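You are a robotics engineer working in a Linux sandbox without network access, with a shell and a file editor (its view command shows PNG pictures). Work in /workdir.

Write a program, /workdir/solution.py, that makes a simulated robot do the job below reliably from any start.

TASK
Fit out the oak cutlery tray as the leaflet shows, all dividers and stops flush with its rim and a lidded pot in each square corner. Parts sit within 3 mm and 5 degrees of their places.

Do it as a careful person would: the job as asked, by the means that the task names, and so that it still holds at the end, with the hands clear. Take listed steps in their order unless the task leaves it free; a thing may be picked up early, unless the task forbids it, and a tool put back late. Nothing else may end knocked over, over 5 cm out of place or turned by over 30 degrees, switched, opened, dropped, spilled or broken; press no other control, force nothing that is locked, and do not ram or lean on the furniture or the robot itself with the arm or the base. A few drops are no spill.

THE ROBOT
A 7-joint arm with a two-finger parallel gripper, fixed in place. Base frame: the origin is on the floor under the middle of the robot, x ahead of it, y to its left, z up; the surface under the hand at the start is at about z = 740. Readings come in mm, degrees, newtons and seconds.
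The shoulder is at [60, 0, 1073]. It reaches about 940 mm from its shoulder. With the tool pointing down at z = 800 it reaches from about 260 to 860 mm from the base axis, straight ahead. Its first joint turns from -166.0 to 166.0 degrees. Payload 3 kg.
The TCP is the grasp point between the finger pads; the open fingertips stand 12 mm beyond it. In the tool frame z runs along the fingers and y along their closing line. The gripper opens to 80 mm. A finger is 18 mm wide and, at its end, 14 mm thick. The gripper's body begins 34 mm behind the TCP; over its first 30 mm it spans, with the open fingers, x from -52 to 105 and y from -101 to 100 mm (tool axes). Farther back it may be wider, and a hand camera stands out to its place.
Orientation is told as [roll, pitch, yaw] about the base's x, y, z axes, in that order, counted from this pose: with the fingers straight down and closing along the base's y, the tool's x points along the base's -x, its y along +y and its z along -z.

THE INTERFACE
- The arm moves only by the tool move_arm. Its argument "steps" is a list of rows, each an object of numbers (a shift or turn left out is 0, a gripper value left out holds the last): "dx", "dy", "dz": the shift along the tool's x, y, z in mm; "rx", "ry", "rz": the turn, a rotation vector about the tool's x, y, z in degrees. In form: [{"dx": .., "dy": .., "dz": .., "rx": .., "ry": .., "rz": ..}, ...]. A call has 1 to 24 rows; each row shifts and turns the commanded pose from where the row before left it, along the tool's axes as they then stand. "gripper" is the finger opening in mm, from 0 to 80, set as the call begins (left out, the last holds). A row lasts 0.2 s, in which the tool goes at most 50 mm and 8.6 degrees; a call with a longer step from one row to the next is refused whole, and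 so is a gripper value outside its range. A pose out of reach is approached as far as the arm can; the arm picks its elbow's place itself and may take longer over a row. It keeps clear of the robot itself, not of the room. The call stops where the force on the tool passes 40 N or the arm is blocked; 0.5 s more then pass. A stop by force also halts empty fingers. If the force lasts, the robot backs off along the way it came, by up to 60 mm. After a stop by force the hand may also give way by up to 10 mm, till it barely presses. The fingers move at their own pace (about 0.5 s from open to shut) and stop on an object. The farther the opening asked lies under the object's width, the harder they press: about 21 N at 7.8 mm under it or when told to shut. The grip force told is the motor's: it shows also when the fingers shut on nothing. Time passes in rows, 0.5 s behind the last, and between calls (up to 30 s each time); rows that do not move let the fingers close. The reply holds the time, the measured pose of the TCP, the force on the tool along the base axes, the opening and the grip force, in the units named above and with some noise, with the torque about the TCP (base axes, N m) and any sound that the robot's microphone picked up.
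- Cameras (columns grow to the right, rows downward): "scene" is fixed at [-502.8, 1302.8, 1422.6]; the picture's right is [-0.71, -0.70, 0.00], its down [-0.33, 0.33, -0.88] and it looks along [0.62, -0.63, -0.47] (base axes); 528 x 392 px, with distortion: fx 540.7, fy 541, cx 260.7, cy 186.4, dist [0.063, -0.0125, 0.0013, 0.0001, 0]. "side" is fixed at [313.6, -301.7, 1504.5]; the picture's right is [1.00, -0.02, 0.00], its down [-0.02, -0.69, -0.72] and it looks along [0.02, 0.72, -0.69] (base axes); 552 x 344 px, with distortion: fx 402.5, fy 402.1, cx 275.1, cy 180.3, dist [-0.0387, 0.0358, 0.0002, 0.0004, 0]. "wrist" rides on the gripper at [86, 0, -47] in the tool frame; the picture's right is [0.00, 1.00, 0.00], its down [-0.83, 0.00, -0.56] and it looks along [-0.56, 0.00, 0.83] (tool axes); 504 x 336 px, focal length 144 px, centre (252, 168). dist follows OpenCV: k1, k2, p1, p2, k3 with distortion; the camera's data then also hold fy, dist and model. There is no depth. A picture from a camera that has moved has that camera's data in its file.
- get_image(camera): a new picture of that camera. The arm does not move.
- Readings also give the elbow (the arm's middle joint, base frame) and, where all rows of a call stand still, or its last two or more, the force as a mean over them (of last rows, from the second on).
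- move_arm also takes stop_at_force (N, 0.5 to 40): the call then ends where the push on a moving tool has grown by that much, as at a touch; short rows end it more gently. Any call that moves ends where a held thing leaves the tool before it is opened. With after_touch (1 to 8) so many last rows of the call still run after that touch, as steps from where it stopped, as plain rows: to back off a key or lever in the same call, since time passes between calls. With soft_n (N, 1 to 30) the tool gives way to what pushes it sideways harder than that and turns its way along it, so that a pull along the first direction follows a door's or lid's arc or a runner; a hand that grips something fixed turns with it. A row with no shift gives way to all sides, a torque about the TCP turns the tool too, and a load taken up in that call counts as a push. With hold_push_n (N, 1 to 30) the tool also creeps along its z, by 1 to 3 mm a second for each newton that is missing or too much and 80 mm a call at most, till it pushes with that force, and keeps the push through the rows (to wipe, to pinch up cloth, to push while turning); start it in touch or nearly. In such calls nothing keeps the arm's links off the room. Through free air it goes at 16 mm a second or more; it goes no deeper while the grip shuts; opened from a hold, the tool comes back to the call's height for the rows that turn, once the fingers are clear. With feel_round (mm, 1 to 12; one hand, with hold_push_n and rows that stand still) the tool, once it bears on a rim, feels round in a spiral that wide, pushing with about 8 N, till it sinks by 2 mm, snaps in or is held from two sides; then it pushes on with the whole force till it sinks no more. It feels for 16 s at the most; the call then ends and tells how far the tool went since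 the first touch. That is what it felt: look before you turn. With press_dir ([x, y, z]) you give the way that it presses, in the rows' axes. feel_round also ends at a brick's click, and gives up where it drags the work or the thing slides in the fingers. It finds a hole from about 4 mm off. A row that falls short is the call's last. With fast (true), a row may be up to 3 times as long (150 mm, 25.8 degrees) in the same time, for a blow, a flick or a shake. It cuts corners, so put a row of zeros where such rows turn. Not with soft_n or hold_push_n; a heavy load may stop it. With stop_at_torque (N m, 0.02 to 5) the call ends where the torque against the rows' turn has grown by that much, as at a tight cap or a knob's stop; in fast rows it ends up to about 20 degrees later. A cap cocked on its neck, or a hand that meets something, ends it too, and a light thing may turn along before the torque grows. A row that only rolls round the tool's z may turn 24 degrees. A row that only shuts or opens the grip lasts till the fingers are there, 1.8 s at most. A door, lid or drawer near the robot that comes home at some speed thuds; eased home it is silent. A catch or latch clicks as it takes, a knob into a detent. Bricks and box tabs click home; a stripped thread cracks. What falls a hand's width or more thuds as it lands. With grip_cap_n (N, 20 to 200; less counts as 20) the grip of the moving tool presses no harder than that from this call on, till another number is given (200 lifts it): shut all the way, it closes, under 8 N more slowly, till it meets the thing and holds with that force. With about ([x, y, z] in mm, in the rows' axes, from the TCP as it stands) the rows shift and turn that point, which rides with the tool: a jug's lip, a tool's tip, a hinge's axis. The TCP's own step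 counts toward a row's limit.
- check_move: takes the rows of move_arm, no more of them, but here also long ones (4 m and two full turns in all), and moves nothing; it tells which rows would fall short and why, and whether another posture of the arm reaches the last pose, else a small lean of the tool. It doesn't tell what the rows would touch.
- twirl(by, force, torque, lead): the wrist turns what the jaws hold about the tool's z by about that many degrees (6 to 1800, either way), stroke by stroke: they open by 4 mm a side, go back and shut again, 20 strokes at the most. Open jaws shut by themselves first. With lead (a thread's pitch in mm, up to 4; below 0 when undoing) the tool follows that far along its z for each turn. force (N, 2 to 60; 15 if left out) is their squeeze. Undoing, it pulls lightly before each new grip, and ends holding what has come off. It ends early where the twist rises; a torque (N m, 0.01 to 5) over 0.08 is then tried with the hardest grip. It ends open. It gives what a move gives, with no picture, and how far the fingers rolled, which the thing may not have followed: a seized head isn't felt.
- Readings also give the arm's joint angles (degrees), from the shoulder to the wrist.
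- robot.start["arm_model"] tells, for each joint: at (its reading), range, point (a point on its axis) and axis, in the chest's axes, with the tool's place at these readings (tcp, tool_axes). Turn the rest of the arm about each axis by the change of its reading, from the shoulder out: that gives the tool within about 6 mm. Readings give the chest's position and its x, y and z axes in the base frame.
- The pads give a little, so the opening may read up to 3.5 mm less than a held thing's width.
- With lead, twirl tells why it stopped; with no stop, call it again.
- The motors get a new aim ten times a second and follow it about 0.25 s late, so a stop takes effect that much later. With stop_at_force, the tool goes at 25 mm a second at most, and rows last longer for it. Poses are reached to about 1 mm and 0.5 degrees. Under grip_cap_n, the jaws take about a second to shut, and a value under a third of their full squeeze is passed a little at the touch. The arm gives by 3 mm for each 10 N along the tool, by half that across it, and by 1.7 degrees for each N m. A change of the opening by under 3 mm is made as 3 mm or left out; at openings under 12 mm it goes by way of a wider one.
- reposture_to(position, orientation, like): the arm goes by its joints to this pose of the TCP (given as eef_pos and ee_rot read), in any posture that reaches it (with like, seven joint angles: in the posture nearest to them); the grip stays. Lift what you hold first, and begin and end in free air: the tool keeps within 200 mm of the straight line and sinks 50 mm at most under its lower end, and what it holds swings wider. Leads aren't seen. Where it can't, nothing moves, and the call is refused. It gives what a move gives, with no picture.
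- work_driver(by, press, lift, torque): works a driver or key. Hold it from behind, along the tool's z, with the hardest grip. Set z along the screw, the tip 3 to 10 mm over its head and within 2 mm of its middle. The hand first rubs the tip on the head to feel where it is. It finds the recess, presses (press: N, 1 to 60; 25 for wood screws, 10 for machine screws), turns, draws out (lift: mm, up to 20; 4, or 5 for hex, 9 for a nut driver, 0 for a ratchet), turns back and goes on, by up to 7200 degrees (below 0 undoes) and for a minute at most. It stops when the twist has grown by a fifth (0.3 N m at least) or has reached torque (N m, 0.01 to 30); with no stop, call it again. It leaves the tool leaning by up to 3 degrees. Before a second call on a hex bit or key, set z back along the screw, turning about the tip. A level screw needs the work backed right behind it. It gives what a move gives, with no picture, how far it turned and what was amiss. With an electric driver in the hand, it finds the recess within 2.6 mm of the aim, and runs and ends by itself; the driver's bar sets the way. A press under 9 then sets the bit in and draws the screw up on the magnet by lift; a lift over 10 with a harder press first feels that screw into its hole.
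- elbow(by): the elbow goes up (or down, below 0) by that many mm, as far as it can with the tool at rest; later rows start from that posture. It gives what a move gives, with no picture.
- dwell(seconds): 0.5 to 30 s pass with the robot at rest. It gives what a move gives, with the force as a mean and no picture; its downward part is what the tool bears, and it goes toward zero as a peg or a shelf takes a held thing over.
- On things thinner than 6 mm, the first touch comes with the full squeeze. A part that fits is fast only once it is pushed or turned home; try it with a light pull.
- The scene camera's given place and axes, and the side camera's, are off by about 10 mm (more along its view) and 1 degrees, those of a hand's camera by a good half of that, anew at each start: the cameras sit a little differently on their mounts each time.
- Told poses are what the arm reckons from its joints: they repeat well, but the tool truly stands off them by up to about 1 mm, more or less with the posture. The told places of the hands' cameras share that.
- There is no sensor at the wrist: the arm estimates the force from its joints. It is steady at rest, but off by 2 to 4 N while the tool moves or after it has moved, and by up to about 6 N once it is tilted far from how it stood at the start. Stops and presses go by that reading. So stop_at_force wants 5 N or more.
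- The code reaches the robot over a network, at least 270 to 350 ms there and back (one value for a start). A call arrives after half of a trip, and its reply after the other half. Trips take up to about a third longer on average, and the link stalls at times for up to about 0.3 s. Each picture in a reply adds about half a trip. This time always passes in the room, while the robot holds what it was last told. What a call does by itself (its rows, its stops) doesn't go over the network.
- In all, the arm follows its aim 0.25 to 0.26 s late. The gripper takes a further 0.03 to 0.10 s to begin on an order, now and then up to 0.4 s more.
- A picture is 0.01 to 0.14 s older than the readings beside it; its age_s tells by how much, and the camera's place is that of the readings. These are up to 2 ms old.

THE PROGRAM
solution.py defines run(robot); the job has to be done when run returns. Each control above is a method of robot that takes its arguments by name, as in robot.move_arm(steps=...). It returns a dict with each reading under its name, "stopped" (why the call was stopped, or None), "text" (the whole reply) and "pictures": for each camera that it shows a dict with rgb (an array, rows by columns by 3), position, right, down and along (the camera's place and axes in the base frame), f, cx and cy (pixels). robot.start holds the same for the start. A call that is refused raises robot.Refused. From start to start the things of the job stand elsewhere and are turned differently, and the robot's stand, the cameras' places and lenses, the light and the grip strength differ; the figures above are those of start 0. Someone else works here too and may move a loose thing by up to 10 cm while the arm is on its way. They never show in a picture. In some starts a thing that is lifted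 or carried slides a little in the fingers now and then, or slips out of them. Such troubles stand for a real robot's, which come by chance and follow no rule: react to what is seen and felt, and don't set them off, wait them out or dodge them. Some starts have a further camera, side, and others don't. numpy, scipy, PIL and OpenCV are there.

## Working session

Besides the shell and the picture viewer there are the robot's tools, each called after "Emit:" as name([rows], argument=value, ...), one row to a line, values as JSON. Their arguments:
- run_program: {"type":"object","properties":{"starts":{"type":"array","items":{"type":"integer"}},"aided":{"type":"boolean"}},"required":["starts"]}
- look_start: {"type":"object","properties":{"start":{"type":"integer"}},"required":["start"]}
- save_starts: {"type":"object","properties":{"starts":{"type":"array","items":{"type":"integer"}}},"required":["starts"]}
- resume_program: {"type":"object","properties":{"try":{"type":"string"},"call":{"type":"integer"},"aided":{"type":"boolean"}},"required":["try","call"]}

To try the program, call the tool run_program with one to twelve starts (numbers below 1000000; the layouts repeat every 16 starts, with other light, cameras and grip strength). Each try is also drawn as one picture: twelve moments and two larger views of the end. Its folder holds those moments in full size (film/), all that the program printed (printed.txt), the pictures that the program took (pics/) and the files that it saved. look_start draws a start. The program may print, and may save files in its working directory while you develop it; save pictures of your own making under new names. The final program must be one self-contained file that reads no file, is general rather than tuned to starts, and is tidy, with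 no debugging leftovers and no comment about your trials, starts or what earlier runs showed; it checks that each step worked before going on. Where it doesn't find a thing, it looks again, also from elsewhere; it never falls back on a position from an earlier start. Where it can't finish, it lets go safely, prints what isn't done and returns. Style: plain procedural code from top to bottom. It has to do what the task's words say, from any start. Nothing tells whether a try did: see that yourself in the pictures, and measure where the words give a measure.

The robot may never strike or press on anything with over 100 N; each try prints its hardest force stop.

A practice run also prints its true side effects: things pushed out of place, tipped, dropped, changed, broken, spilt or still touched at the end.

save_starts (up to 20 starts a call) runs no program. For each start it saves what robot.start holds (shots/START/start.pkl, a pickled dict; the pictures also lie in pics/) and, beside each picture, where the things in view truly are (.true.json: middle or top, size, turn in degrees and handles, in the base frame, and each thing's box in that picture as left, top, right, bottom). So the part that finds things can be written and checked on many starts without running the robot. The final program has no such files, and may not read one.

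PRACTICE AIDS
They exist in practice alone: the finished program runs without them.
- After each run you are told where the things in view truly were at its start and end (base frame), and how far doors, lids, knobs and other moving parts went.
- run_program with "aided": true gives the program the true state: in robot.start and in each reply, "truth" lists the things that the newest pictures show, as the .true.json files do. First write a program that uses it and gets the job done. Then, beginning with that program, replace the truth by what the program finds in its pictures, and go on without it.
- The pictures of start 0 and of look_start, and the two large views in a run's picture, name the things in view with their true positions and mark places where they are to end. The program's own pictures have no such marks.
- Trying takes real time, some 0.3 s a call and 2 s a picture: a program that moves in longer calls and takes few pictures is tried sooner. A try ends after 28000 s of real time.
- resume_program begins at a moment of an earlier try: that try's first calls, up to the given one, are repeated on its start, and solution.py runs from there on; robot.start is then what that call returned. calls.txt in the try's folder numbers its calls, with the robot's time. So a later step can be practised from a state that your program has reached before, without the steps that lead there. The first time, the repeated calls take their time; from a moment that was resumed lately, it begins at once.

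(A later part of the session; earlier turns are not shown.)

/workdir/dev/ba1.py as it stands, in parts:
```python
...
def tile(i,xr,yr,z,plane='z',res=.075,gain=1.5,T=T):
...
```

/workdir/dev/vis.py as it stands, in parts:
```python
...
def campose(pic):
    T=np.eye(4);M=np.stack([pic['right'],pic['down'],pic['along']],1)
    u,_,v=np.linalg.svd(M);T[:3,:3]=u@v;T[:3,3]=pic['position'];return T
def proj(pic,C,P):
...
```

Emit:
run_program(starts=[0,1,2,3,4,5,6,7], aided=true)

```text
start 0: the program ran to its end; ended at 44 s after 28 calls; force stops 0; side effects: none; picture: runs/008_start0/film.png
truly, at the start (base frame, mm): cross divider middle [457.0, 351.0, 766.0], turned 45.0 degrees; housed divider middle [52.0, 714.0, 766.0], turned -45.0 degrees; plain divider middle [118.0, 648.0, 766.0], turned -45.0 degrees; plain divider middle [19.0, 747.0, 766.0], turned -45.0 degrees; housed divider middle [85.0, 681.0, 766.0], turned -45.0 degrees; lane stop middle [403.0, 191.0, 766.0], turned -45.0 degrees; walnut pot middle [566.0, 276.0, 768.0], turned 7.0 degrees; pot lid middle [481.0, 216.0, 753.0], turned -37.0 degrees; lane stop middle [470.0, 124.0, 766.0], turned -45.0 degrees; walnut pot middle [677.0, 246.0, 768.0], turned 94.0 degrees; pot lid middle [579.0, 114.0, 753.0], turned 126.0 degrees; oak cutlery tray middle [286.0, 499.0, 765.0], turned -45.0 degrees
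truly, at the end (base frame, mm): cross divider middle [457.0, 351.0, 766.0], turned 45.0 degrees; housed divider middle [52.0, 714.0, 766.0], turned -45.0 degrees; plain divider middle [118.0, 648.0, 766.0], turned -45.0 degrees; plain divider middle [19.0, 747.0, 766.0], turned -45.0 degrees; housed divider middle [85.0, 681.0, 766.0], turned -45.0 degrees; lane stop middle [403.0, 191.0, 766.0], turned -45.0 degrees; walnut pot middle [566.0, 276.0, 768.0], turned 7.0 degrees; pot lid middle [481.0, 216.0, 753.0], turned -37.0 degrees; lane stop middle [470.0, 124.0, 766.0], turned -45.0 degrees; walnut pot middle [677.0, 246.0, 768.0], turned 94.0 degrees; pot lid middle [579.0, 114.0, 753.0], turned 126.0 degrees; oak cutlery tray middle [286.0, 499.0, 765.0], turned -45.0 degrees

start 1: the program ran to its end; ended at 42 s after 28 calls; force stops 0; side effects: none; picture: runs/008_start1/film.png
truly, at the start (base frame, mm): cross divider middle [671.0, -175.0, 766.0], turned 0.0 degrees; housed divider middle [642.0, 368.0, 766.0], turned -90.0 degrees; plain divider middle [642.0, 275.0, 766.0], turned -90.0 degrees; plain divider middle [642.0, 415.0, 766.0], turned -90.0 degrees; housed divider middle [642.0, 322.0, 766.0], turned -90.0 degrees; lane stop middle [520.0, -250.0, 766.0], turned -90.0 degrees; walnut pot middle [810.0, -367.0, 768.0], turned -56.0 degrees; pot lid middle [545.0, -440.0, 753.0], turned -35.0 degrees; lane stop middle [520.0, -345.0, 766.0], turned -90.0 degrees; walnut pot middle [704.0, -287.0, 768.0], turned -40.0 degrees; pot lid middle [715.0, -390.0, 753.0], turned 140.0 degrees
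truly, at the end (base frame, mm): cross divider middle [671.0, -175.0, 766.0], turned 0.0 degrees; housed divider middle [642.0, 368.0, 766.0], turned -90.0 degrees; plain divider middle [642.0, 275.0, 766.0], turned -90.0 degrees; plain divider middle [642.0, 415.0, 766.0], turned -90.0 degrees; housed divider middle [642.0, 322.0, 766.0], turned -90.0 degrees; lane stop middle [520.0, -250.0, 766.0], turned -90.0 degrees; walnut pot middle [810.0, -367.0, 768.0], turned -56.0 degrees; pot lid middle [545.0, -440.0, 753.0], turned -35.0 degrees; lane stop middle [520.0, -345.0, 766.0], turned -90.0 degrees; walnut pot middle [704.0, -287.0, 768.0], turned -40.0 degrees; pot lid middle [715.0, -390.0, 753.0], turned 140.0 degrees; leaflet middle [983.0, -25.0, 873.0], turned -81.0 degrees; oak cutlery tray middle [655.0, 50.0, 765.0], turned -90.0 degrees

start 2: the program ran to its end; ended at 41 s after 28 calls; force stops 0; side effects: none; picture: runs/008_start2/film.png
truly, at the start (base frame, mm): cross divider middle [528.0, 421.0, 766.0], turned 45.0 degrees; housed divider middle [123.0, 785.0, 766.0], turned -45.0 degrees; plain divider middle [189.0, 719.0, 766.0], turned -45.0 degrees; plain divider middle [90.0, 818.0, 766.0], turned -45.0 degrees; housed divider middle [156.0, 752.0, 766.0], turned -45.0 degrees; lane stop middle [474.0, 262.0, 766.0], turned -45.0 degrees; walnut pot middle [657.0, 130.0, 768.0], turned -21.0 degrees; pot lid middle [731.0, 463.0, 753.0], turned -168.0 degrees; lane stop middle [541.0, 194.0, 766.0], turned -45.0 degrees; walnut pot middle [553.0, 324.0, 768.0], turned 101.0 degrees; pot lid middle [611.0, 399.0, 753.0], turned 107.0 degrees; oak cutlery tray middle [357.0, 569.0, 765.0], turned -45.0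 degrees
truly, at the end (base frame, mm): cross divider middle [528.0, 421.0, 766.0], turned 45.0 degrees; housed divider middle [123.0, 785.0, 766.0], turned -45.0 degrees; plain divider middle [189.0, 719.0, 766.0], turned -45.0 degrees; plain divider middle [90.0, 818.0, 766.0], turned -45.0 degrees; housed divider middle [156.0, 752.0, 766.0], turned -45.0 degrees; lane stop middle [474.0, 262.0, 766.0], turned -45.0 degrees; walnut pot middle [657.0, 130.0, 768.0], turned -21.0 degrees; pot lid middle [731.0, 463.0, 753.0], turned -168.0 degrees; lane stop middle [541.0, 194.0, 766.0], turned -45.0 degrees; walnut pot middle [553.0, 324.0, 768.0], turned 101.0 degrees; pot lid middle [611.0, 399.0, 753.0], turned 107.0 degrees; oak cutlery tray middle [357.0, 569.0, 765.0], turned -45.0 degrees

start 3: the program ran to its end; ended at 42 s after 28 calls; force stops 0; side effects: none; picture: runs/008_start3/film.png
truly, at the start (base frame, mm): cross divider middle [528.0, 421.0, 766.0], turned 45.0 degrees; housed divider middle [123.0, 785.0, 766.0], turned -45.0 degrees; plain divider middle [189.0, 719.0, 766.0], turned -45.0 degrees; plain divider middle [90.0, 818.0, 766.0], turned -45.0 degrees; housed divider middle [156.0, 752.0, 766.0], turned -45.0 degrees; lane stop middle [474.0, 262.0, 766.0], turned -45.0 degrees; walnut pot middle [647.0, 297.0, 768.0], turned -78.0 degrees; pot lid middle [578.0, 369.0, 753.0], turned -23.0 degrees; lane stop middle [541.0, 194.0, 766.0], turned -45.0 degrees; walnut pot middle [719.0, 367.0, 768.0], turned -116.0 degrees; pot lid middle [689.0, 172.0, 753.0], turned -23.0 degrees; oak cutlery tray middle [357.0, 569.0, 765.0], turned -45.0 degrees
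truly, at the end (base frame, mm): cross divider middle [528.0, 421.0, 766.0], turned 45.0 degrees; housed divider middle [123.0, 785.0, 766.0], turned -45.0 degrees; plain divider middle [189.0, 719.0, 766.0], turned -45.0 degrees; plain divider middle [90.0, 818.0, 766.0], turned -45.0 degrees; housed divider middle [156.0, 752.0, 766.0], turned -45.0 degrees; lane stop middle [474.0, 262.0, 766.0], turned -45.0 degrees; walnut pot middle [647.0, 297.0, 768.0], turned -78.0 degrees; pot lid middle [578.0, 369.0, 753.0], turned -23.0 degrees; lane stop middle [541.0, 194.0, 766.0], turned -45.0 degrees; walnut pot middle [719.0, 367.0, 768.0], turned -116.0 degrees; pot lid middle [689.0, 172.0, 753.0], turned -23.0 degrees; leaflet middle [606.0, 769.0, 873.0], turned -39.0 degrees; oak cutlery tray middle [357.0, 569.0, 765.0], turned -45.0 degrees

start 4: the program ran to its end; ended at 41 s after 28 calls; force stops 0; side effects: none; picture: runs/008_start4/film.png
truly, at the start (base frame, mm): cross divider middle [421.0, -598.0, 766.0], turned -45.0 degrees; housed divider middle [785.0, -194.0, 766.0], turned -135.0 degrees; plain divider middle [719.0, -260.0, 766.0], turned -135.0 degrees; plain divider middle [818.0, -161.0, 766.0], turned -135.0 degrees; housed divider middle [752.0, -226.0, 766.0], turned -135.0 degrees; lane stop middle [262.0, -544.0, 766.0], turned -135.0 degrees; walnut pot middle [469.0, -758.0, 768.0], turned 45.0 degrees; pot lid middle [258.0, -772.0, 753.0], turned -134.0 degrees; lane stop middle [194.0, -612.0, 766.0], turned -135.0 degrees; walnut pot middle [379.0, -703.0, 768.0], turned 158.0 degrees; pot lid middle [231.0, -661.0, 753.0], turned -121.0 degrees
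truly, at the end (base frame, mm): cross divider middle [421.0, -598.0, 766.0], turned -45.0 degrees; housed divider middle [785.0, -194.0, 766.0], turned -135.0 degrees; plain divider middle [719.0, -260.0, 766.0], turned -135.0 degrees; plain divider middle [818.0, -161.0, 766.0], turned -135.0 degrees; housed divider middle [752.0, -226.0, 766.0], turned -135.0 degrees; lane stop middle [262.0, -544.0, 766.0], turned -135.0 degrees; walnut pot middle [469.0, -758.0, 768.0], turned 45.0 degrees; pot lid middle [258.0, -772.0, 753.0], turned -134.0 degrees; lane stop middle [194.0, -612.0, 766.0], turned -135.0 degrees; walnut pot middle [379.0, -703.0, 768.0], turned 158.0 degrees; pot lid middle [231.0, -661.0, 753.0], turned -121.0 degrees; oak cutlery tray middle [569.0, -428.0, 765.0], turned -135.0 degrees; leaflet middle [770.0, -694.0, 873.0], turned -132.0 degrees

start 5: the program ran to its end; ended at 40 s after 28 calls; force stops 0; side effects: none; picture: runs/008_start5/film.png
truly, at the start (base frame, mm): cross divider middle [457.0, 421.0, 766.0], turned 45.0 degrees; housed divider middle [52.0, 785.0, 766.0], turned -45.0 degrees; plain divider middle [118.0, 719.0, 766.0], turned -45.0 degrees; plain divider middle [19.0, 818.0, 766.0], turned -45.0 degrees; housed divider middle [85.0, 752.0, 766.0], turned -45.0 degrees; lane stop middle [403.0, 262.0, 766.0], turned -45.0 degrees; walnut pot middle [552.0, 351.0, 768.0], turned 88.0 degrees; pot lid middle [508.0, 242.0, 753.0], turned -69.0 degrees; lane stop middle [470.0, 194.0, 766.0], turned -45.0 degrees; walnut pot middle [670.0, 383.0, 768.0], turned 175.0 degrees; pot lid middle [635.0, 191.0, 753.0], turned -34.0 degrees; oak cutlery tray middle [286.0, 569.0, 765.0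], turned -45.0 degrees
truly, at the end (base frame, mm): cross divider middle [457.0, 421.0, 766.0], turned 45.0 degrees; housed divider middle [52.0, 785.0, 766.0], turned -45.0 degrees; plain divider middle [118.0, 719.0, 766.0], turned -45.0 degrees; plain divider middle [19.0, 818.0, 766.0], turned -45.0 degrees; housed divider middle [85.0, 752.0, 766.0], turned -45.0 degrees; lane stop middle [403.0, 262.0, 766.0], turned -45.0 degrees; walnut pot middle [552.0, 351.0, 768.0], turned 88.0 degrees; pot lid middle [508.0, 242.0, 753.0], turned -69.0 degrees; lane stop middle [470.0, 194.0, 766.0], turned -45.0 degrees; walnut pot middle [670.0, 383.0, 768.0], turned 175.0 degrees; pot lid middle [635.0, 191.0, 753.0], turned -34.0 degrees; oak cutlery tray middle [286.0, 569.0, 765.0], turned -45.0 degrees; leaflet middle [519.0, 830.0, 873.0], turned -46.0 degrees

start 6: the program ran to its end; ended at 41 s after 28 calls; force stops 0; side effects: none; picture: runs/008_start6/film.png
truly, at the start (base frame, mm): cross divider middle [671.0, -75.0, 766.0], turned 0.0 degrees; housed divider middle [642.0, 468.0, 766.0], turned -90.0 degrees; plain divider middle [642.0, 375.0, 766.0], turned -90.0 degrees; plain divider middle [642.0, 515.0, 766.0], turned -90.0 degrees; housed divider middle [642.0, 422.0, 766.0], turned -90.0 degrees; lane stop middle [520.0, -150.0, 766.0], turned -90.0 degrees; walnut pot middle [706.0, -153.0, 768.0], turned 173.0 degrees; pot lid middle [608.0, -174.0, 753.0], turned -124.0 degrees; lane stop middle [520.0, -245.0, 766.0], turned -90.0 degrees; walnut pot middle [813.0, -260.0, 768.0], turned 52.0 degrees; pot lid middle [556.0, -372.0, 753.0], turned 27.0 degrees
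truly, at the end (base frame, mm): cross divider middle [671.0, -75.0, 766.0], turned 0.0 degrees; housed divider middle [642.0, 468.0, 766.0], turned -90.0 degrees; plain divider middle [642.0, 375.0, 766.0], turned -90.0 degrees; plain divider middle [642.0, 515.0, 766.0], turned -90.0 degrees; housed divider middle [642.0, 422.0, 766.0], turned -90.0 degrees; lane stop middle [520.0, -150.0, 766.0], turned -90.0 degrees; walnut pot middle [706.0, -153.0, 768.0], turned 173.0 degrees; pot lid middle [608.0, -174.0, 753.0], turned -124.0 degrees; lane stop middle [520.0, -245.0, 766.0], turned -90.0 degrees; walnut pot middle [813.0, -260.0, 768.0], turned 52.0 degrees; pot lid middle [556.0, -372.0, 753.0], turned 27.0 degrees; oak cutlery tray middle [655.0, 150.0, 765.0], turned -90.0 degrees; leaflet middle [996.0, 173.0, 873.0], turned -91.0 degrees

start 7: the program ran to its end; ended at 39 s after 28 calls; force stops 0; side effects: none; picture: runs/008_start7/film.png
truly, at the start (base frame, mm): cross divider middle [457.0, 351.0, 766.0], turned 45.0 degrees; housed divider middle [52.0, 714.0, 766.0], turned -45.0 degrees; plain divider middle [118.0, 648.0, 766.0], turned -45.0 degrees; plain divider middle [19.0, 747.0, 766.0], turned -45.0 degrees; housed divider middle [85.0, 681.0, 766.0], turned -45.0 degrees; lane stop middle [403.0, 191.0, 766.0], turned -45.0 degrees; walnut pot middle [530.0, 339.0, 768.0], turned 5.0 degrees; pot lid middle [471.0, 229.0, 753.0], turned 159.0 degrees; lane stop middle [470.0, 124.0, 766.0], turned -45.0 degrees; walnut pot middle [639.0, 438.0, 768.0], turned 40.0 degrees; pot lid middle [623.0, 186.0, 753.0], turned -6.0 degrees; oak cutlery tray middle [286.0, 499.0, 765.0], turned -45.0 degrees
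truly, at the end (base frame, mm): cross divider middle [457.0, 351.0, 766.0], turned 45.0 degrees; housed divider middle [52.0, 714.0, 766.0], turned -45.0 degrees; plain divider middle [118.0, 648.0, 766.0], turned -45.0 degrees; plain divider middle [19.0, 747.0, 766.0], turned -45.0 degrees; housed divider middle [85.0, 681.0, 766.0], turned -45.0 degrees; lane stop middle [403.0, 191.0, 766.0], turned -45.0 degrees; walnut pot middle [530.0, 339.0, 768.0], turned 5.0 degrees; pot lid middle [471.0, 229.0, 753.0], turned 159.0 degrees; lane stop middle [470.0, 124.0, 766.0], turned -45.0 degrees; walnut pot middle [639.0, 438.0, 768.0], turned 40.0 degrees; pot lid middle [623.0, 186.0, 753.0], turned -6.0 degrees; oak cutlery tray middle [286.0, 499.0, 765.0], turned -45.0 degrees; leaflet middle [533.0, 729.0, 873.0], turned -57.0 degrees
```

```bash
cd /workdir
cat > dev/a_geometry.py <<'E'
"""Fits out the cutlery tray: dividers, lane stops, pots and lids, in the leaflet's order.

Every part is a model of boxes whose edges are matched to the hand camera's pictures.
Lengths are in mm, angles in degrees, poses are 4 x 4 matrices.
"""
import itertools

import cv2
import numpy as np
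from numpy.linalg import inv, norm
from scipy.spatial.transform import Rotation

# ---------------------------------------------------------------- geometry

FINGERS_DOWN = np.diag([-1.0, 1.0, -1.0, 1.0])


def shift(x=0.0, y=0.0, z=0.0):
    pose = np.eye(4)
    pose[:3, 3] = x, y, z
    return pose


def turn(x=0.0, y=0.0, z=0.0):
    pose = np.eye(4)
    pose[:3, :3] = Rotation.from_rotvec([x, y, z], degrees=True).as_matrix()
    return pose


def as_pose(step):
    return shift(*step[:3]) @ turn(*step[3:])


def as_step(pose):
    return np.r_[pose[:3, 3], Rotation.from_matrix(pose[:3, :3]).as_rotvec(degrees=True)]


def carry(pose, points):
    return np.asarray(points, float) @ pose[:3, :3].T + pose[:3, 3]


def heading(pose):
    return np.degrees(np.arctan2(pose[1, 0], pose[0, 0]))


def lean(pose):
    return np.degrees(np.arccos(min(1.0, abs(pose[2, 2]))))


def wrap(angle, period=360.0):
    return (angle + period / 2) % period - period / 2


def lattice(*axes):
    return np.stack(np.meshgrid(*axes, indexing="ij"), -1).reshape(-1, len(axes))


def span(half, step):
    count = int(half / step + 1e-6)
    return np.arange(-count, count + 1) * step


# ---------------------------------------------------------------- the kit
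# A part's origin is the middle of its underside; a plank's x runs along it.
# The tray's x runs along its long side, and its square corners lie toward +y.

RIM, FLOOR, PLANK, SLOT = 50.0, 6.0, 44.0, 4.4
LANES = (-98.4, -32.8, 32.8, 98.4)
CROSS_Y, STOP_Y = 68.4, -35.0
POT, LID_PLUG, LID_PLATE, LID_TOP = 56.0, 5.0, 10.0, 26.0
RACK_LIFT = 4.0
HALF_LENGTH = {"cross": 164.5, "plain": 134.5, "left": 134.5, "right": 134.5, "stop": 32.3}


def box(x0, x1, y0, y1, z0, z1):
    return [[min(x0, x1), min(y0, y1), z0], [max(x0, x1), max(y0, y1), z1]]


def between_slots(half, slots):
    ends = [-half] + [s + side * SLOT for s in sorted(slots) for side in (-1, 1)] + [half]
    return list(zip(ends[::2], ends[1::2]))


def tray_boxes():
    boxes = [box(-165, 165, -135, 135, 0, FLOOR)]
    for s in (-1, 1):
        boxes += [box(-171, 171, 135 * s, 141 * s, 0, RIM), box(165 * s, 171 * s, -135, 135, 0, RIM)]
        boxes += [box(a, b, 130 * s, 135 * s, FLOOR, RIM) for a, b in between_slots(165, LANES)]
        boxes += [box(160 * s, 165 * s, a, b, FLOOR, RIM) for a, b in between_slots(130, (STOP_Y, CROSS_Y))]
    return boxes


def cross_boxes():
    half = HALF_LENGTH["cross"]
    return [box(-half, half, -4, 4, 0, 22)] + [box(a, b, -4, 4, 22, PLANK) for a, b in between_slots(half, LANES)]


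def long_boxes(groove_side):
    half, boxes = HALF_LENGTH["plain"], []
    for a, b in between_slots(half, (STOP_Y, CROSS_Y) if groove_side else (CROSS_Y,)):
        boxes.append(box(a, b, -4, 4, 0, PLANK))
    boxes.append(box(CROSS_Y - SLOT, CROSS_Y + SLOT, -4, 4, 22, PLANK))
    if groove_side:
        boxes.append(box(STOP_Y - SLOT, STOP_Y + SLOT, -4 * groove_side, groove_side, 0, PLANK))
    return boxes


def pot_boxes():
    walls = [box(-28, 28, 23 * s, 28 * s, 0, POT) for s in (-1, 1)]
    walls += [box(23 * s, 28 * s, -23, 23, 0, POT) for s in (-1, 1)]
    return walls + [box(-23, 23, -23, 23, 0, 5)]


def within(boxes, points):
    points = points[:, None]
    return ((points > boxes[:, 0]) & (points < boxes[:, 1])).all(2).any(1)


def make_shape(boxes, bevel, plain_boxes=()):
    """Samples the convex edges of a union of boxes. plain_boxes only hide things."""
    boxes, axes, rows = np.array(boxes, float), np.eye(3), []
    for corners, k, i, j in itertools.product(boxes, range(3), (0, 1), (0, 1)):
        a, b = (k + 1) % 3, (k + 2) % 3
        out_a, out_b = axes[a] * (2 * i - 1), axes[b] * (2 * j - 1)
        along = np.arange(corners[0, k] + 0.5, corners[1, k])
        points = along[:, None] * axes[k] + corners[i, a] * axes[a] + corners[j, b] * axes[b]
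        convex = np.ones(len(points), bool)
        for p, q in ((1, 1), (1, -1), (-1, 1)):
            convex &= ~within(boxes, points + 0.1 * (p * out_a + q * out_b))
        for run in np.split(np.arange(len(points)), np.flatnonzero(np.diff(convex)) + 1):
            if convex[run[0]]:
                to_end = np.minimum(run - run[0], run[-1] - run) + 0.5
                rest = np.tile(np.r_[axes[k], out_a, out_b, len(rows)], (len(run), 1))
                rows.append(np.c_[points[run], to_end, rest])
    table = np.concatenate(rows)
    return {"boxes": np.array([*boxes, *plain_boxes], float), "bevel": bevel, "point": table[:, :3],
            "to_end": table[:, 3], "along": table[:, 4:7], "face_a": table[:, 7:10],
            "face_b": table[:, 10:13], "edge": table[:, 13].astype(int)}


SHAPES = {
    "tray": make_shape(tray_boxes(), 1.0),
    "cross": make_shape(cross_boxes(), 1.2),
    "plain": make_shape(long_boxes(0), 1.2),
    "left": make_shape(long_boxes(1), 1.2),
    "right": make_shape(long_boxes(-1), 1.2),
    "stop": make_shape([box(-HALF_LENGTH["stop"], HALF_LENGTH["stop"], -4, 4, 0, PLANK)], 1.2),
    "pot": make_shape(pot_boxes(), 1.0),
    "lid": make_shape([box(-28, 28, -28, 28, LID_PLUG, LID_PLATE)], 1.0,
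                      [box(-6.5, 6.5, -6.5, 6.5, LID_PLATE, LID_TOP), box(-22, 22, -22, 22, 0, LID_PLUG)]),
}


def hand_boxes(opening):
    """The fingers and the gripper's body, in the tool frame."""
    boxes, w = [box(-52, 26, -101, 101, -64, -33)], opening / 2
    for s in (-1, 1):
        boxes += [box(-10, 10, s * w, s * (w + 15), -10, 13), box(-11, 11, s * (w + 4), s * (w + 21), -20, -8),
                  box(-12, 12, s * (w + 7), s * (w + 29), -34, -18)]
    return np.array(boxes, float)


def new_thing(kind, pose, held=False):
    """A held thing's pose is in the tool frame, any other's in the base frame."""
    return {"kind": kind, "pose": pose, "held": held}

E
cat > dev/b_edges.py <<'E'

# ---------------------------------------------------------------- matching edges to pictures

state = {"mount": np.eye(4), "things": []}


def make_view(picture, tool=None, opening=None):
    told = np.eye(4)
    u, _, v = np.linalg.svd(np.stack([picture["right"], picture["down"], picture["along"]], 1))
    told[:3, :3], told[:3, 3] = u @ v, picture["position"]
    return {"rgb": cv2.GaussianBlur(picture["rgb"].astype(np.float32), (0, 0), 0.5), "told": told,
            "tool": tool, "opening": opening, "dist": picture.get("dist"),
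            "focal": np.array([picture["f"], picture.get("fy", picture["f"])]),
            "centre": np.array([picture["cx"], picture["cy"]]) - 0.5}


def camera(view):
    return view["told"] if view["tool"] is None else view["told"] @ state["mount"]


def placed(thing, view):
    return view["tool"] @ thing["pose"] if thing["held"] else thing["pose"]


def pixels(view, points, margin=3):
    """Projects points given in the camera's frame; also tells which fall in the picture."""
    xy = points[:, :2] / np.maximum(points[:, 2:], 1.0)
    if view["dist"] is not None:
        k1, k2, p1, p2, k3 = view["dist"]
        r2 = np.minimum((xy ** 2).sum(1, keepdims=True), 1.0)
        xy = xy * (1 + r2 * (k1 + r2 * (k2 + r2 * k3)) + 2 * xy @ [[p2], [p1]]) + r2 * [p2, p1]
    uv = xy * view["focal"] + view["centre"]
    size = np.array(view["rgb"].shape[1::-1])
    return uv, (points[:, 2] > 5) & ((uv > margin) & (uv < size - 1 - margin)).all(1)


def sample(image, uv, method=cv2.INTER_LINEAR):
    flat = np.clip(uv.reshape(-1, 2), -1e4, 1e4).astype(np.float32)
    padded = np.resize(flat, (len(flat) // 1024 + 1, 1024, 2))
    values = cv2.remap(image, padded, None, method, borderMode=cv2.BORDER_REPLICATE)
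    return values.reshape(-1, *image.shape[2:])[:len(flat)].reshape(*uv.shape[:-1], *image.shape[2:])


def blocked(pose, boxes, eye, points, margin):
    """Whether the boxes, grown by margin, stand between the eye and the points."""
    start = carry(inv(pose), eye)
    ray = carry(inv(pose), points) - start
    ray = 1 / np.where(np.abs(ray) < 1e-9, 1e-9, ray)[:, None]
    a, b = (boxes[:, 0] - margin - start) * ray, (boxes[:, 1] + margin - start) * ray
    enter, leave = np.minimum(a, b).max(2), np.maximum(a, b).min(2)
    return ((enter < leave) & (enter < 1) & (leave > 0)).any(1)


def hidden(view, points, others, hand_margin=2.0):
    """Whether the hand or one of the other things hides these points of the base frame."""
    eye, result = camera(view)[:3, 3], np.zeros(len(points), bool)
    if view["tool"] is not None:
        result |= blocked(view["tool"], hand_boxes(view["opening"]), eye, points, hand_margin)
    for other in others:
        result |= blocked(placed(other, view), SHAPES[other["kind"]]["boxes"], eye, points, 0.8 * other["held"])
    return result


def outline(thing, view):
    """The thing's visible edge points: pixel, normal, and how they move with thing and camera."""
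    shape, pose = SHAPES[thing["kind"]], placed(thing, view)
    to_camera = inv(camera(view)) @ pose
    eye = inv(to_camera)[:3, 3]
    point, face_a, face_b, bevel = shape["point"], shape["face_a"], shape["face_b"], shape["bevel"]
    uv, inside = pixels(view, carry(to_camera, point))
    tangent = pixels(view, carry(to_camera, point + shape["along"]))[0] - uv
    length = np.maximum(norm(tangent, axis=1), 1e-6)
    see_a, see_b = ((eye - point) * face_a).sum(1), ((eye - point) * face_b).sum(1)
    keep = inside & ((see_a > 0) | (see_b > 0)) & (shape["to_end"] * length > 2.5)
    keep &= np.diff(np.floor(np.cumsum(length * keep) / 4), prepend=-1) > 0
    point, face_a, face_b, see_a, see_b = point[keep], face_a[keep], face_b[keep], see_a[keep], see_b[keep]
    normal = (tangent[keep] / length[keep, None]) @ [[0, 1], [-1, 0]]

    crease = (see_a > 0) & (see_b > 0)
    share = np.where(crease, 0.5, np.abs(see_a) > np.abs(see_b))[:, None]
    bevelled = point - bevel * (share * face_a + (1 - share) * face_b)
    world = carry(pose, point)
    others = [t for t in state["things"] if t is not thing]
    free = ~blocked(pose, shape["boxes"], camera(view)[:3, 3], world, -0.05)
    if thing["kind"] in HALF_LENGTH or not thing["kind"].startswith("pad"):
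        free &= ~hidden(view, world, others, 0.0 if thing["held"] else 2.0)
    point, normal, crease = bevelled[free], normal[free], crease[free]

    q = carry(to_camera, point)
    slope = np.c_[normal, -(normal * q[:, :2]).sum(1) / q[:, 2]] * view["focal"][0] / q[:, 2:]
    local = slope @ to_camera[:3, :3]
    edge = shape["edge"][keep][free]
    spread = np.hypot(0.25, np.where(crease, 0.5, 0.15) * bevel * norm(slope, axis=1))
    return {"uv": pixels(view, q)[0], "normal": normal, "edge": edge, "point": point,
            "sigma": spread * np.sqrt(np.maximum(np.bincount(edge)[edge] / 6, 1)), "spread": spread,
            "by_thing": np.c_[local, np.radians(np.cross(point, local))],
            "by_camera": -np.c_[slope, np.radians(np.cross(q, slope))]}


def contrast(view, line, reach):
    """The strength of the colour step across each edge point, at offsets half a pixel apart."""
    across = span(reach + 0.5, 0.5)[None, :, None, None] * line["normal"][:, None, None]
    along = span(2, 1)[None, None, :, None] * (line["normal"] @ [[0, 1], [-1, 0]])[:, None, None]
    colours = sample(view["rgb"], line["uv"][:, None, None] + across + along, cv2.INTER_CUBIC).mean(2)
    return norm(colours[:, 2:] - colours[:, :-2], axis=2)


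def nearest_edges(view, line, reach):
    """For each edge point the offset to the likeliest edge of the picture, and that edge's strength."""
    strength, offsets = contrast(view, line, reach + 0.5), span(reach, 0.5)
    before, middle, after = strength[:, :-2], strength[:, 1:-1], strength[:, 2:]
    peaks = np.where((middle >= before) & (middle > after), middle, 0)
    best = np.arange(len(peaks)), (peaks * np.exp(-(offsets / reach) ** 2)).argmax(1)
    bend = np.minimum(before[best] - 2 * middle[best] + after[best], -1e-6)
    return offsets[best[1]] + np.clip(0.25 * (before[best] - after[best]) / bend, -0.5, 0.5), peaks[best]


def search(thing, views, steps, lever="by_thing"):
    """Tries small steps of the thing (or the camera); gives the one whose edges stand out most."""
    score = np.zeros(len(steps))
    for view in views:
        line = outline(thing, view)
        if len(line["uv"]):
            offsets = line[lever].astype(np.float32) @ steps.T.astype(np.float32)
            reach = np.ceil(min(np.abs(offsets).max(), 60)) + 1
            strength = contrast(view, line, reach)
            strength = cv2.blur(strength / (strength + 12), (3, 1))
            index = np.clip(np.rint(2 * (offsets + reach)).astype(int), 0, strength.shape[1] - 1)
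            score += np.take_along_axis(strength, index, 1).sum(0)
    return steps[score.argmax()]


def equations(thing, view, reach):
    """Weighted linear equations that pull the thing's edges onto those of the picture."""
    line = outline(thing, view)
    if not len(line["uv"]):
        return np.zeros((0, 6)), np.zeros((0, 6)), np.zeros(0), np.zeros(0, bool)
    offset, strength = nearest_edges(view, line, reach)
    trust = strength ** 2 / (strength ** 2 + 8 ** 2) / (1 + (offset / np.hypot(line["spread"], reach / 4)) ** 2)
    weight = np.sqrt(trust) / line["sigma"]
    agrees = (strength > 4) & (np.abs(offset) < 0.5 + line["spread"])
    return line["by_thing"] * weight[:, None], line["by_camera"] * weight[:, None], offset * weight, agrees


def refine(thing, views, sigma, reaches=(3, 2.5, 2, 2, 2)):
    """Moves the thing onto its edges, by about sigma at most; gives the share of edges that agree."""
    prior, moved, agrees = np.diag(1 / np.array(sigma, float)), np.zeros(6), []
    for reach in reaches:
        by_thing, _, offset, agrees = map(np.concatenate, zip(*[equations(thing, v, reach) for v in views]))
        step = np.linalg.lstsq(np.r_[by_thing, prior], np.r_[offset, -prior @ moved], rcond=None)[0]
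        thing["pose"], moved = thing["pose"] @ as_pose(step), moved + step
    return agrees.sum() / max(len(agrees), 15)

E
cat > dev/util.py <<'E'
import sys,pickle,glob,json,numpy as np,cv2
from PIL import Image
np.set_printoptions(suppress=True,linewidth=200,precision=2)
for f in sorted(glob.glob('/workdir/dev/[a-h]_*.py')): exec(compile(open(f).read(),f,'exec'))
def tool_of(r):
    T=np.eye(4);T[:3,:3]=Rotation.from_euler('xyz',r['ee_rot'],degrees=True).as_matrix();T[:3,3]=r['eef_pos'];return T@FINGERS_DOWN
def lview(l): return make_view(l['pic'],tool_of(l['r']),l['r']['gripper_width'])
def draw(view,things,k=3,gain=1.3,box=None):
    im=cv2.resize(np.clip(view['rgb']*gain,0,255).astype('u1'),None,fx=k,fy=k,interpolation=cv2.INTER_CUBIC)
    for t in things:
        for u,v in outline(t,view)['uv']:
            cv2.circle(im,(int((u+.5)*k),int((v+.5)*k)),0 if k<3 else 1,(0,255,255),-1)
    return im if box is None else im[box[1]*k:box[3]*k,box[0]*k:box[2]*k]
def sheet(ims,cols,out='/workdir/dev/b.png'):
    ims=[np.asarray(i) for i in ims];ims=[np.dstack([i]*3) if i.ndim==2 else i for i in ims]
    w=max(i.shape[1] for i in ims)+2;h=max(i.shape[0] for i in ims)+2
    M=Image.new('RGB',(w*cols,h*((len(ims)+cols-1)//cols)))
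    for i,t in enumerate(ims):M.paste(Image.fromarray(t.astype('u1')),((i%cols)*w,(i//cols)*h))
    M.save(out)
E
cat > dev/t.py <<'E'
exec(open('/workdir/dev/util.py').read())
L=pickle.load(open('runs/004_start10/log.pkl','rb'));V=[lview(l) for l in L]
print('told cam in tool',np.mean([as_step(inv(v['tool'])@v['told']) for v in V],0),np.std([as_step(inv(v['tool'])@v['told']) for v in V],0))
p=np.load('dev/p0.npy');state['mount']=as_pose(p[13:19])
T=shift(505.4,150,740)@turn(z=-90)
th=[new_thing('tray',T)]+[new_thing(k,T@shift(x,-13.2,4)@turn(z=90)) for k,x in (('plain',-225),('right',-271.8),('left',-318.3),('plain',-365))]
th+=[new_thing('cross',T@shift(225,16,4)@turn(z=90)),new_thing('stop',T@shift(300,-135,4)),new_thing('stop',T@shift(395,-135,4)),new_thing('pot',shift(605,-186,740)@turn(z=-141)),new_thing('pot',shift(428,-349,740)),new_thing('lid',shift(442,-157,740)@turn(z=-18)),new_thing('lid',shift(586,-293,740)@turn(z=62))]
state['things']=th
import time
for t in th:
    t0=time.time();p0=t['pose'];q=refine(t,V,[5,5,5,3,3,3]);print(t['kind'],round(q,2),as_step(inv(p0)@t['pose']),round(time.time()-t0,1))
t=th[0];p0=t['pose']
for l,v in zip(L,V):
    t['pose']=p0;q=refine(t,[v],[3,3,3,.05,.05,.3]);print(l['tag'],round(q,2),as_step(inv(p0)@t['pose']))
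t['pose']=p0
sheet([draw(V[2],th,k=3)[:700],draw(V[23],th,k=3)[:700]],1)
E
python3 dev/t.py
```

```text
told cam in tool [ 85.78  -0.   -47.03 -26.78 -26.89  87.1 ] [0.18 0.15 0.14 0.09 0.07 0.04]
tray 0.86 [ 0.08 -0.25  0.89  0.01 -0.03  0.03] 1.1
plain 0.83 [ 0.01  0.18  1.13  0.23 -0.02  0.03] 0.6
right 0.89 [-0.22  0.07  0.94  0.08 -0.03 -0.03] 0.4
left 0.89 [-0.11  0.27  0.78  0.45 -0.06 -0.01] 0.3
plain 0.82 [-0.01  0.19  0.62  0.13  0.06  0.01] 0.3
cross 0.86 [ 0.02 -0.3   1.12 -0.34 -0.04  0.04] 0.6
stop 0.89 [ 0.34  0.15  0.92  0.16 -0.13 -0.21] 0.2
stop 0.74 [ 0.13  0.12  0.9   0.11 -0.02 -0.08] 0.1
pot 0.78 [-0.18  0.22  1.11  0.02  0.26 -0.08] 0.3
pot 0.78 [ 0.13 -0.09  1.22  0.02  0.19  0.02] 0.2
lid 0.73 [ 0.61  0.03  2.44 -0.73 -0.06  0.1 ] 0.2
lid 0.68 [-0.95 -1.91  0.83 -3.12  0.45 -0.16] 0.1
(0, -100, 260, 0, 0) 0.97 [ 0.03  0.04 -0.01 -0.   -0.01 -0.01]
(0, -120, 170, 0, 0) 0.91 [-0.13 -0.31 -0.13 -0.07  0.   -0.  ]
(-100, -130, 130, 0, 0) 0.85 [-0.14  0.04  0.08 -0.09 -0.07 -0.01]
(100, -130, 130, 0, 0) 0.86 [ 0.04 -0.09 -0.08 -0.08  0.03  0.03]
(100, 50, 115, 0, 0) 0.78 [ 0.05 -0.37  0.09  0.01  0.01 -0.11]
(-100, 50, 115, 0, 0) 0.78 [-0.12 -0.15  0.15 -0.   -0.03  0.06]
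(-294, -140, 200, 0, 0) 0.88 [ 0.41 -0.28  0.03  0.   -0.02 -0.14]
(-294, -160, 130, 0, 0) 0.68 [ 0.28 -0.44 -0.03 -0.02  0.01 -0.13]
(-294, 0, 130, 0, 0) 0.81 [ 0.7   0.56 -0.3   0.01  0.02 -0.04]
(-200, 0, 130, 90, 0) 0.81 [-0.07  0.04  0.35  0.    0.   -0.02]
(-150, 0, 130, 90, 0) 0.96 [0.04 0.08 0.18 0.   0.01 0.  ]
(-90, 0, 115, 90, 0) 0.78 [ 0.29  1.07  0.2  -0.01 -0.01  0.22]
(-90, 90, 115, 90, 0) 0.88 [-0.29  0.06 -0.12 -0.02  0.01  0.04]
(130, 0, 220, 90, 0) 0.99 [ 0.36 -0.01 -0.51 -0.01 -0.   -0.  ]
(300, 0, 130, 90, 0) 0.92 [-0.17  0.08 -0.24  0.01  0.01  0.01]
(0, 0, 250, 0, 0) 0.98 [ 0.16 -0.01  0.03 -0.02 -0.07  0.04]
(-400, 0, 130, -90, 0) 0.91 [-0.1  -0.06  0.24  0.04 -0.   -0.22]
(-130, 0, 220, -90, 0) 0.92 [-0.24  0.44  0.02  0.04 -0.03 -0.01]
(90, 0, 115, -90, 0) 0.83 [ 0.01  0.36  0.3   0.07  0.01 -0.01]
(90, 90, 115, -90, 0) 0.88 [ 0.11  0.15  0.27  0.01 -0.   -0.07]
(160, -100, 120, -90, 0) 0.98 [ 0.06  0.5   0.17 -0.   -0.   -0.04]
(226, -150, 130, 0, 0) 0.79 [-0.37 -0.06 -0.57 -0.05 -0.03 -0.02]
(350, -200, 130, 0, 0) 0.8 [-3.11  0.56 -1.32 -0.01  0.    0.07]
(400, -100, 260, 0, 0) 0.96 [-0.92  0.24 -0.87  0.02 -0.02 -0.12]
(307, -120, 115, 0, 0) 0.54 [-1.61 -0.19 -0.6  -0.   -0.    0.37]
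(336, 40, 130, 0, 0) 0.89 [-0.48 -0.09  0.02  0.   -0.   -0.01]
```

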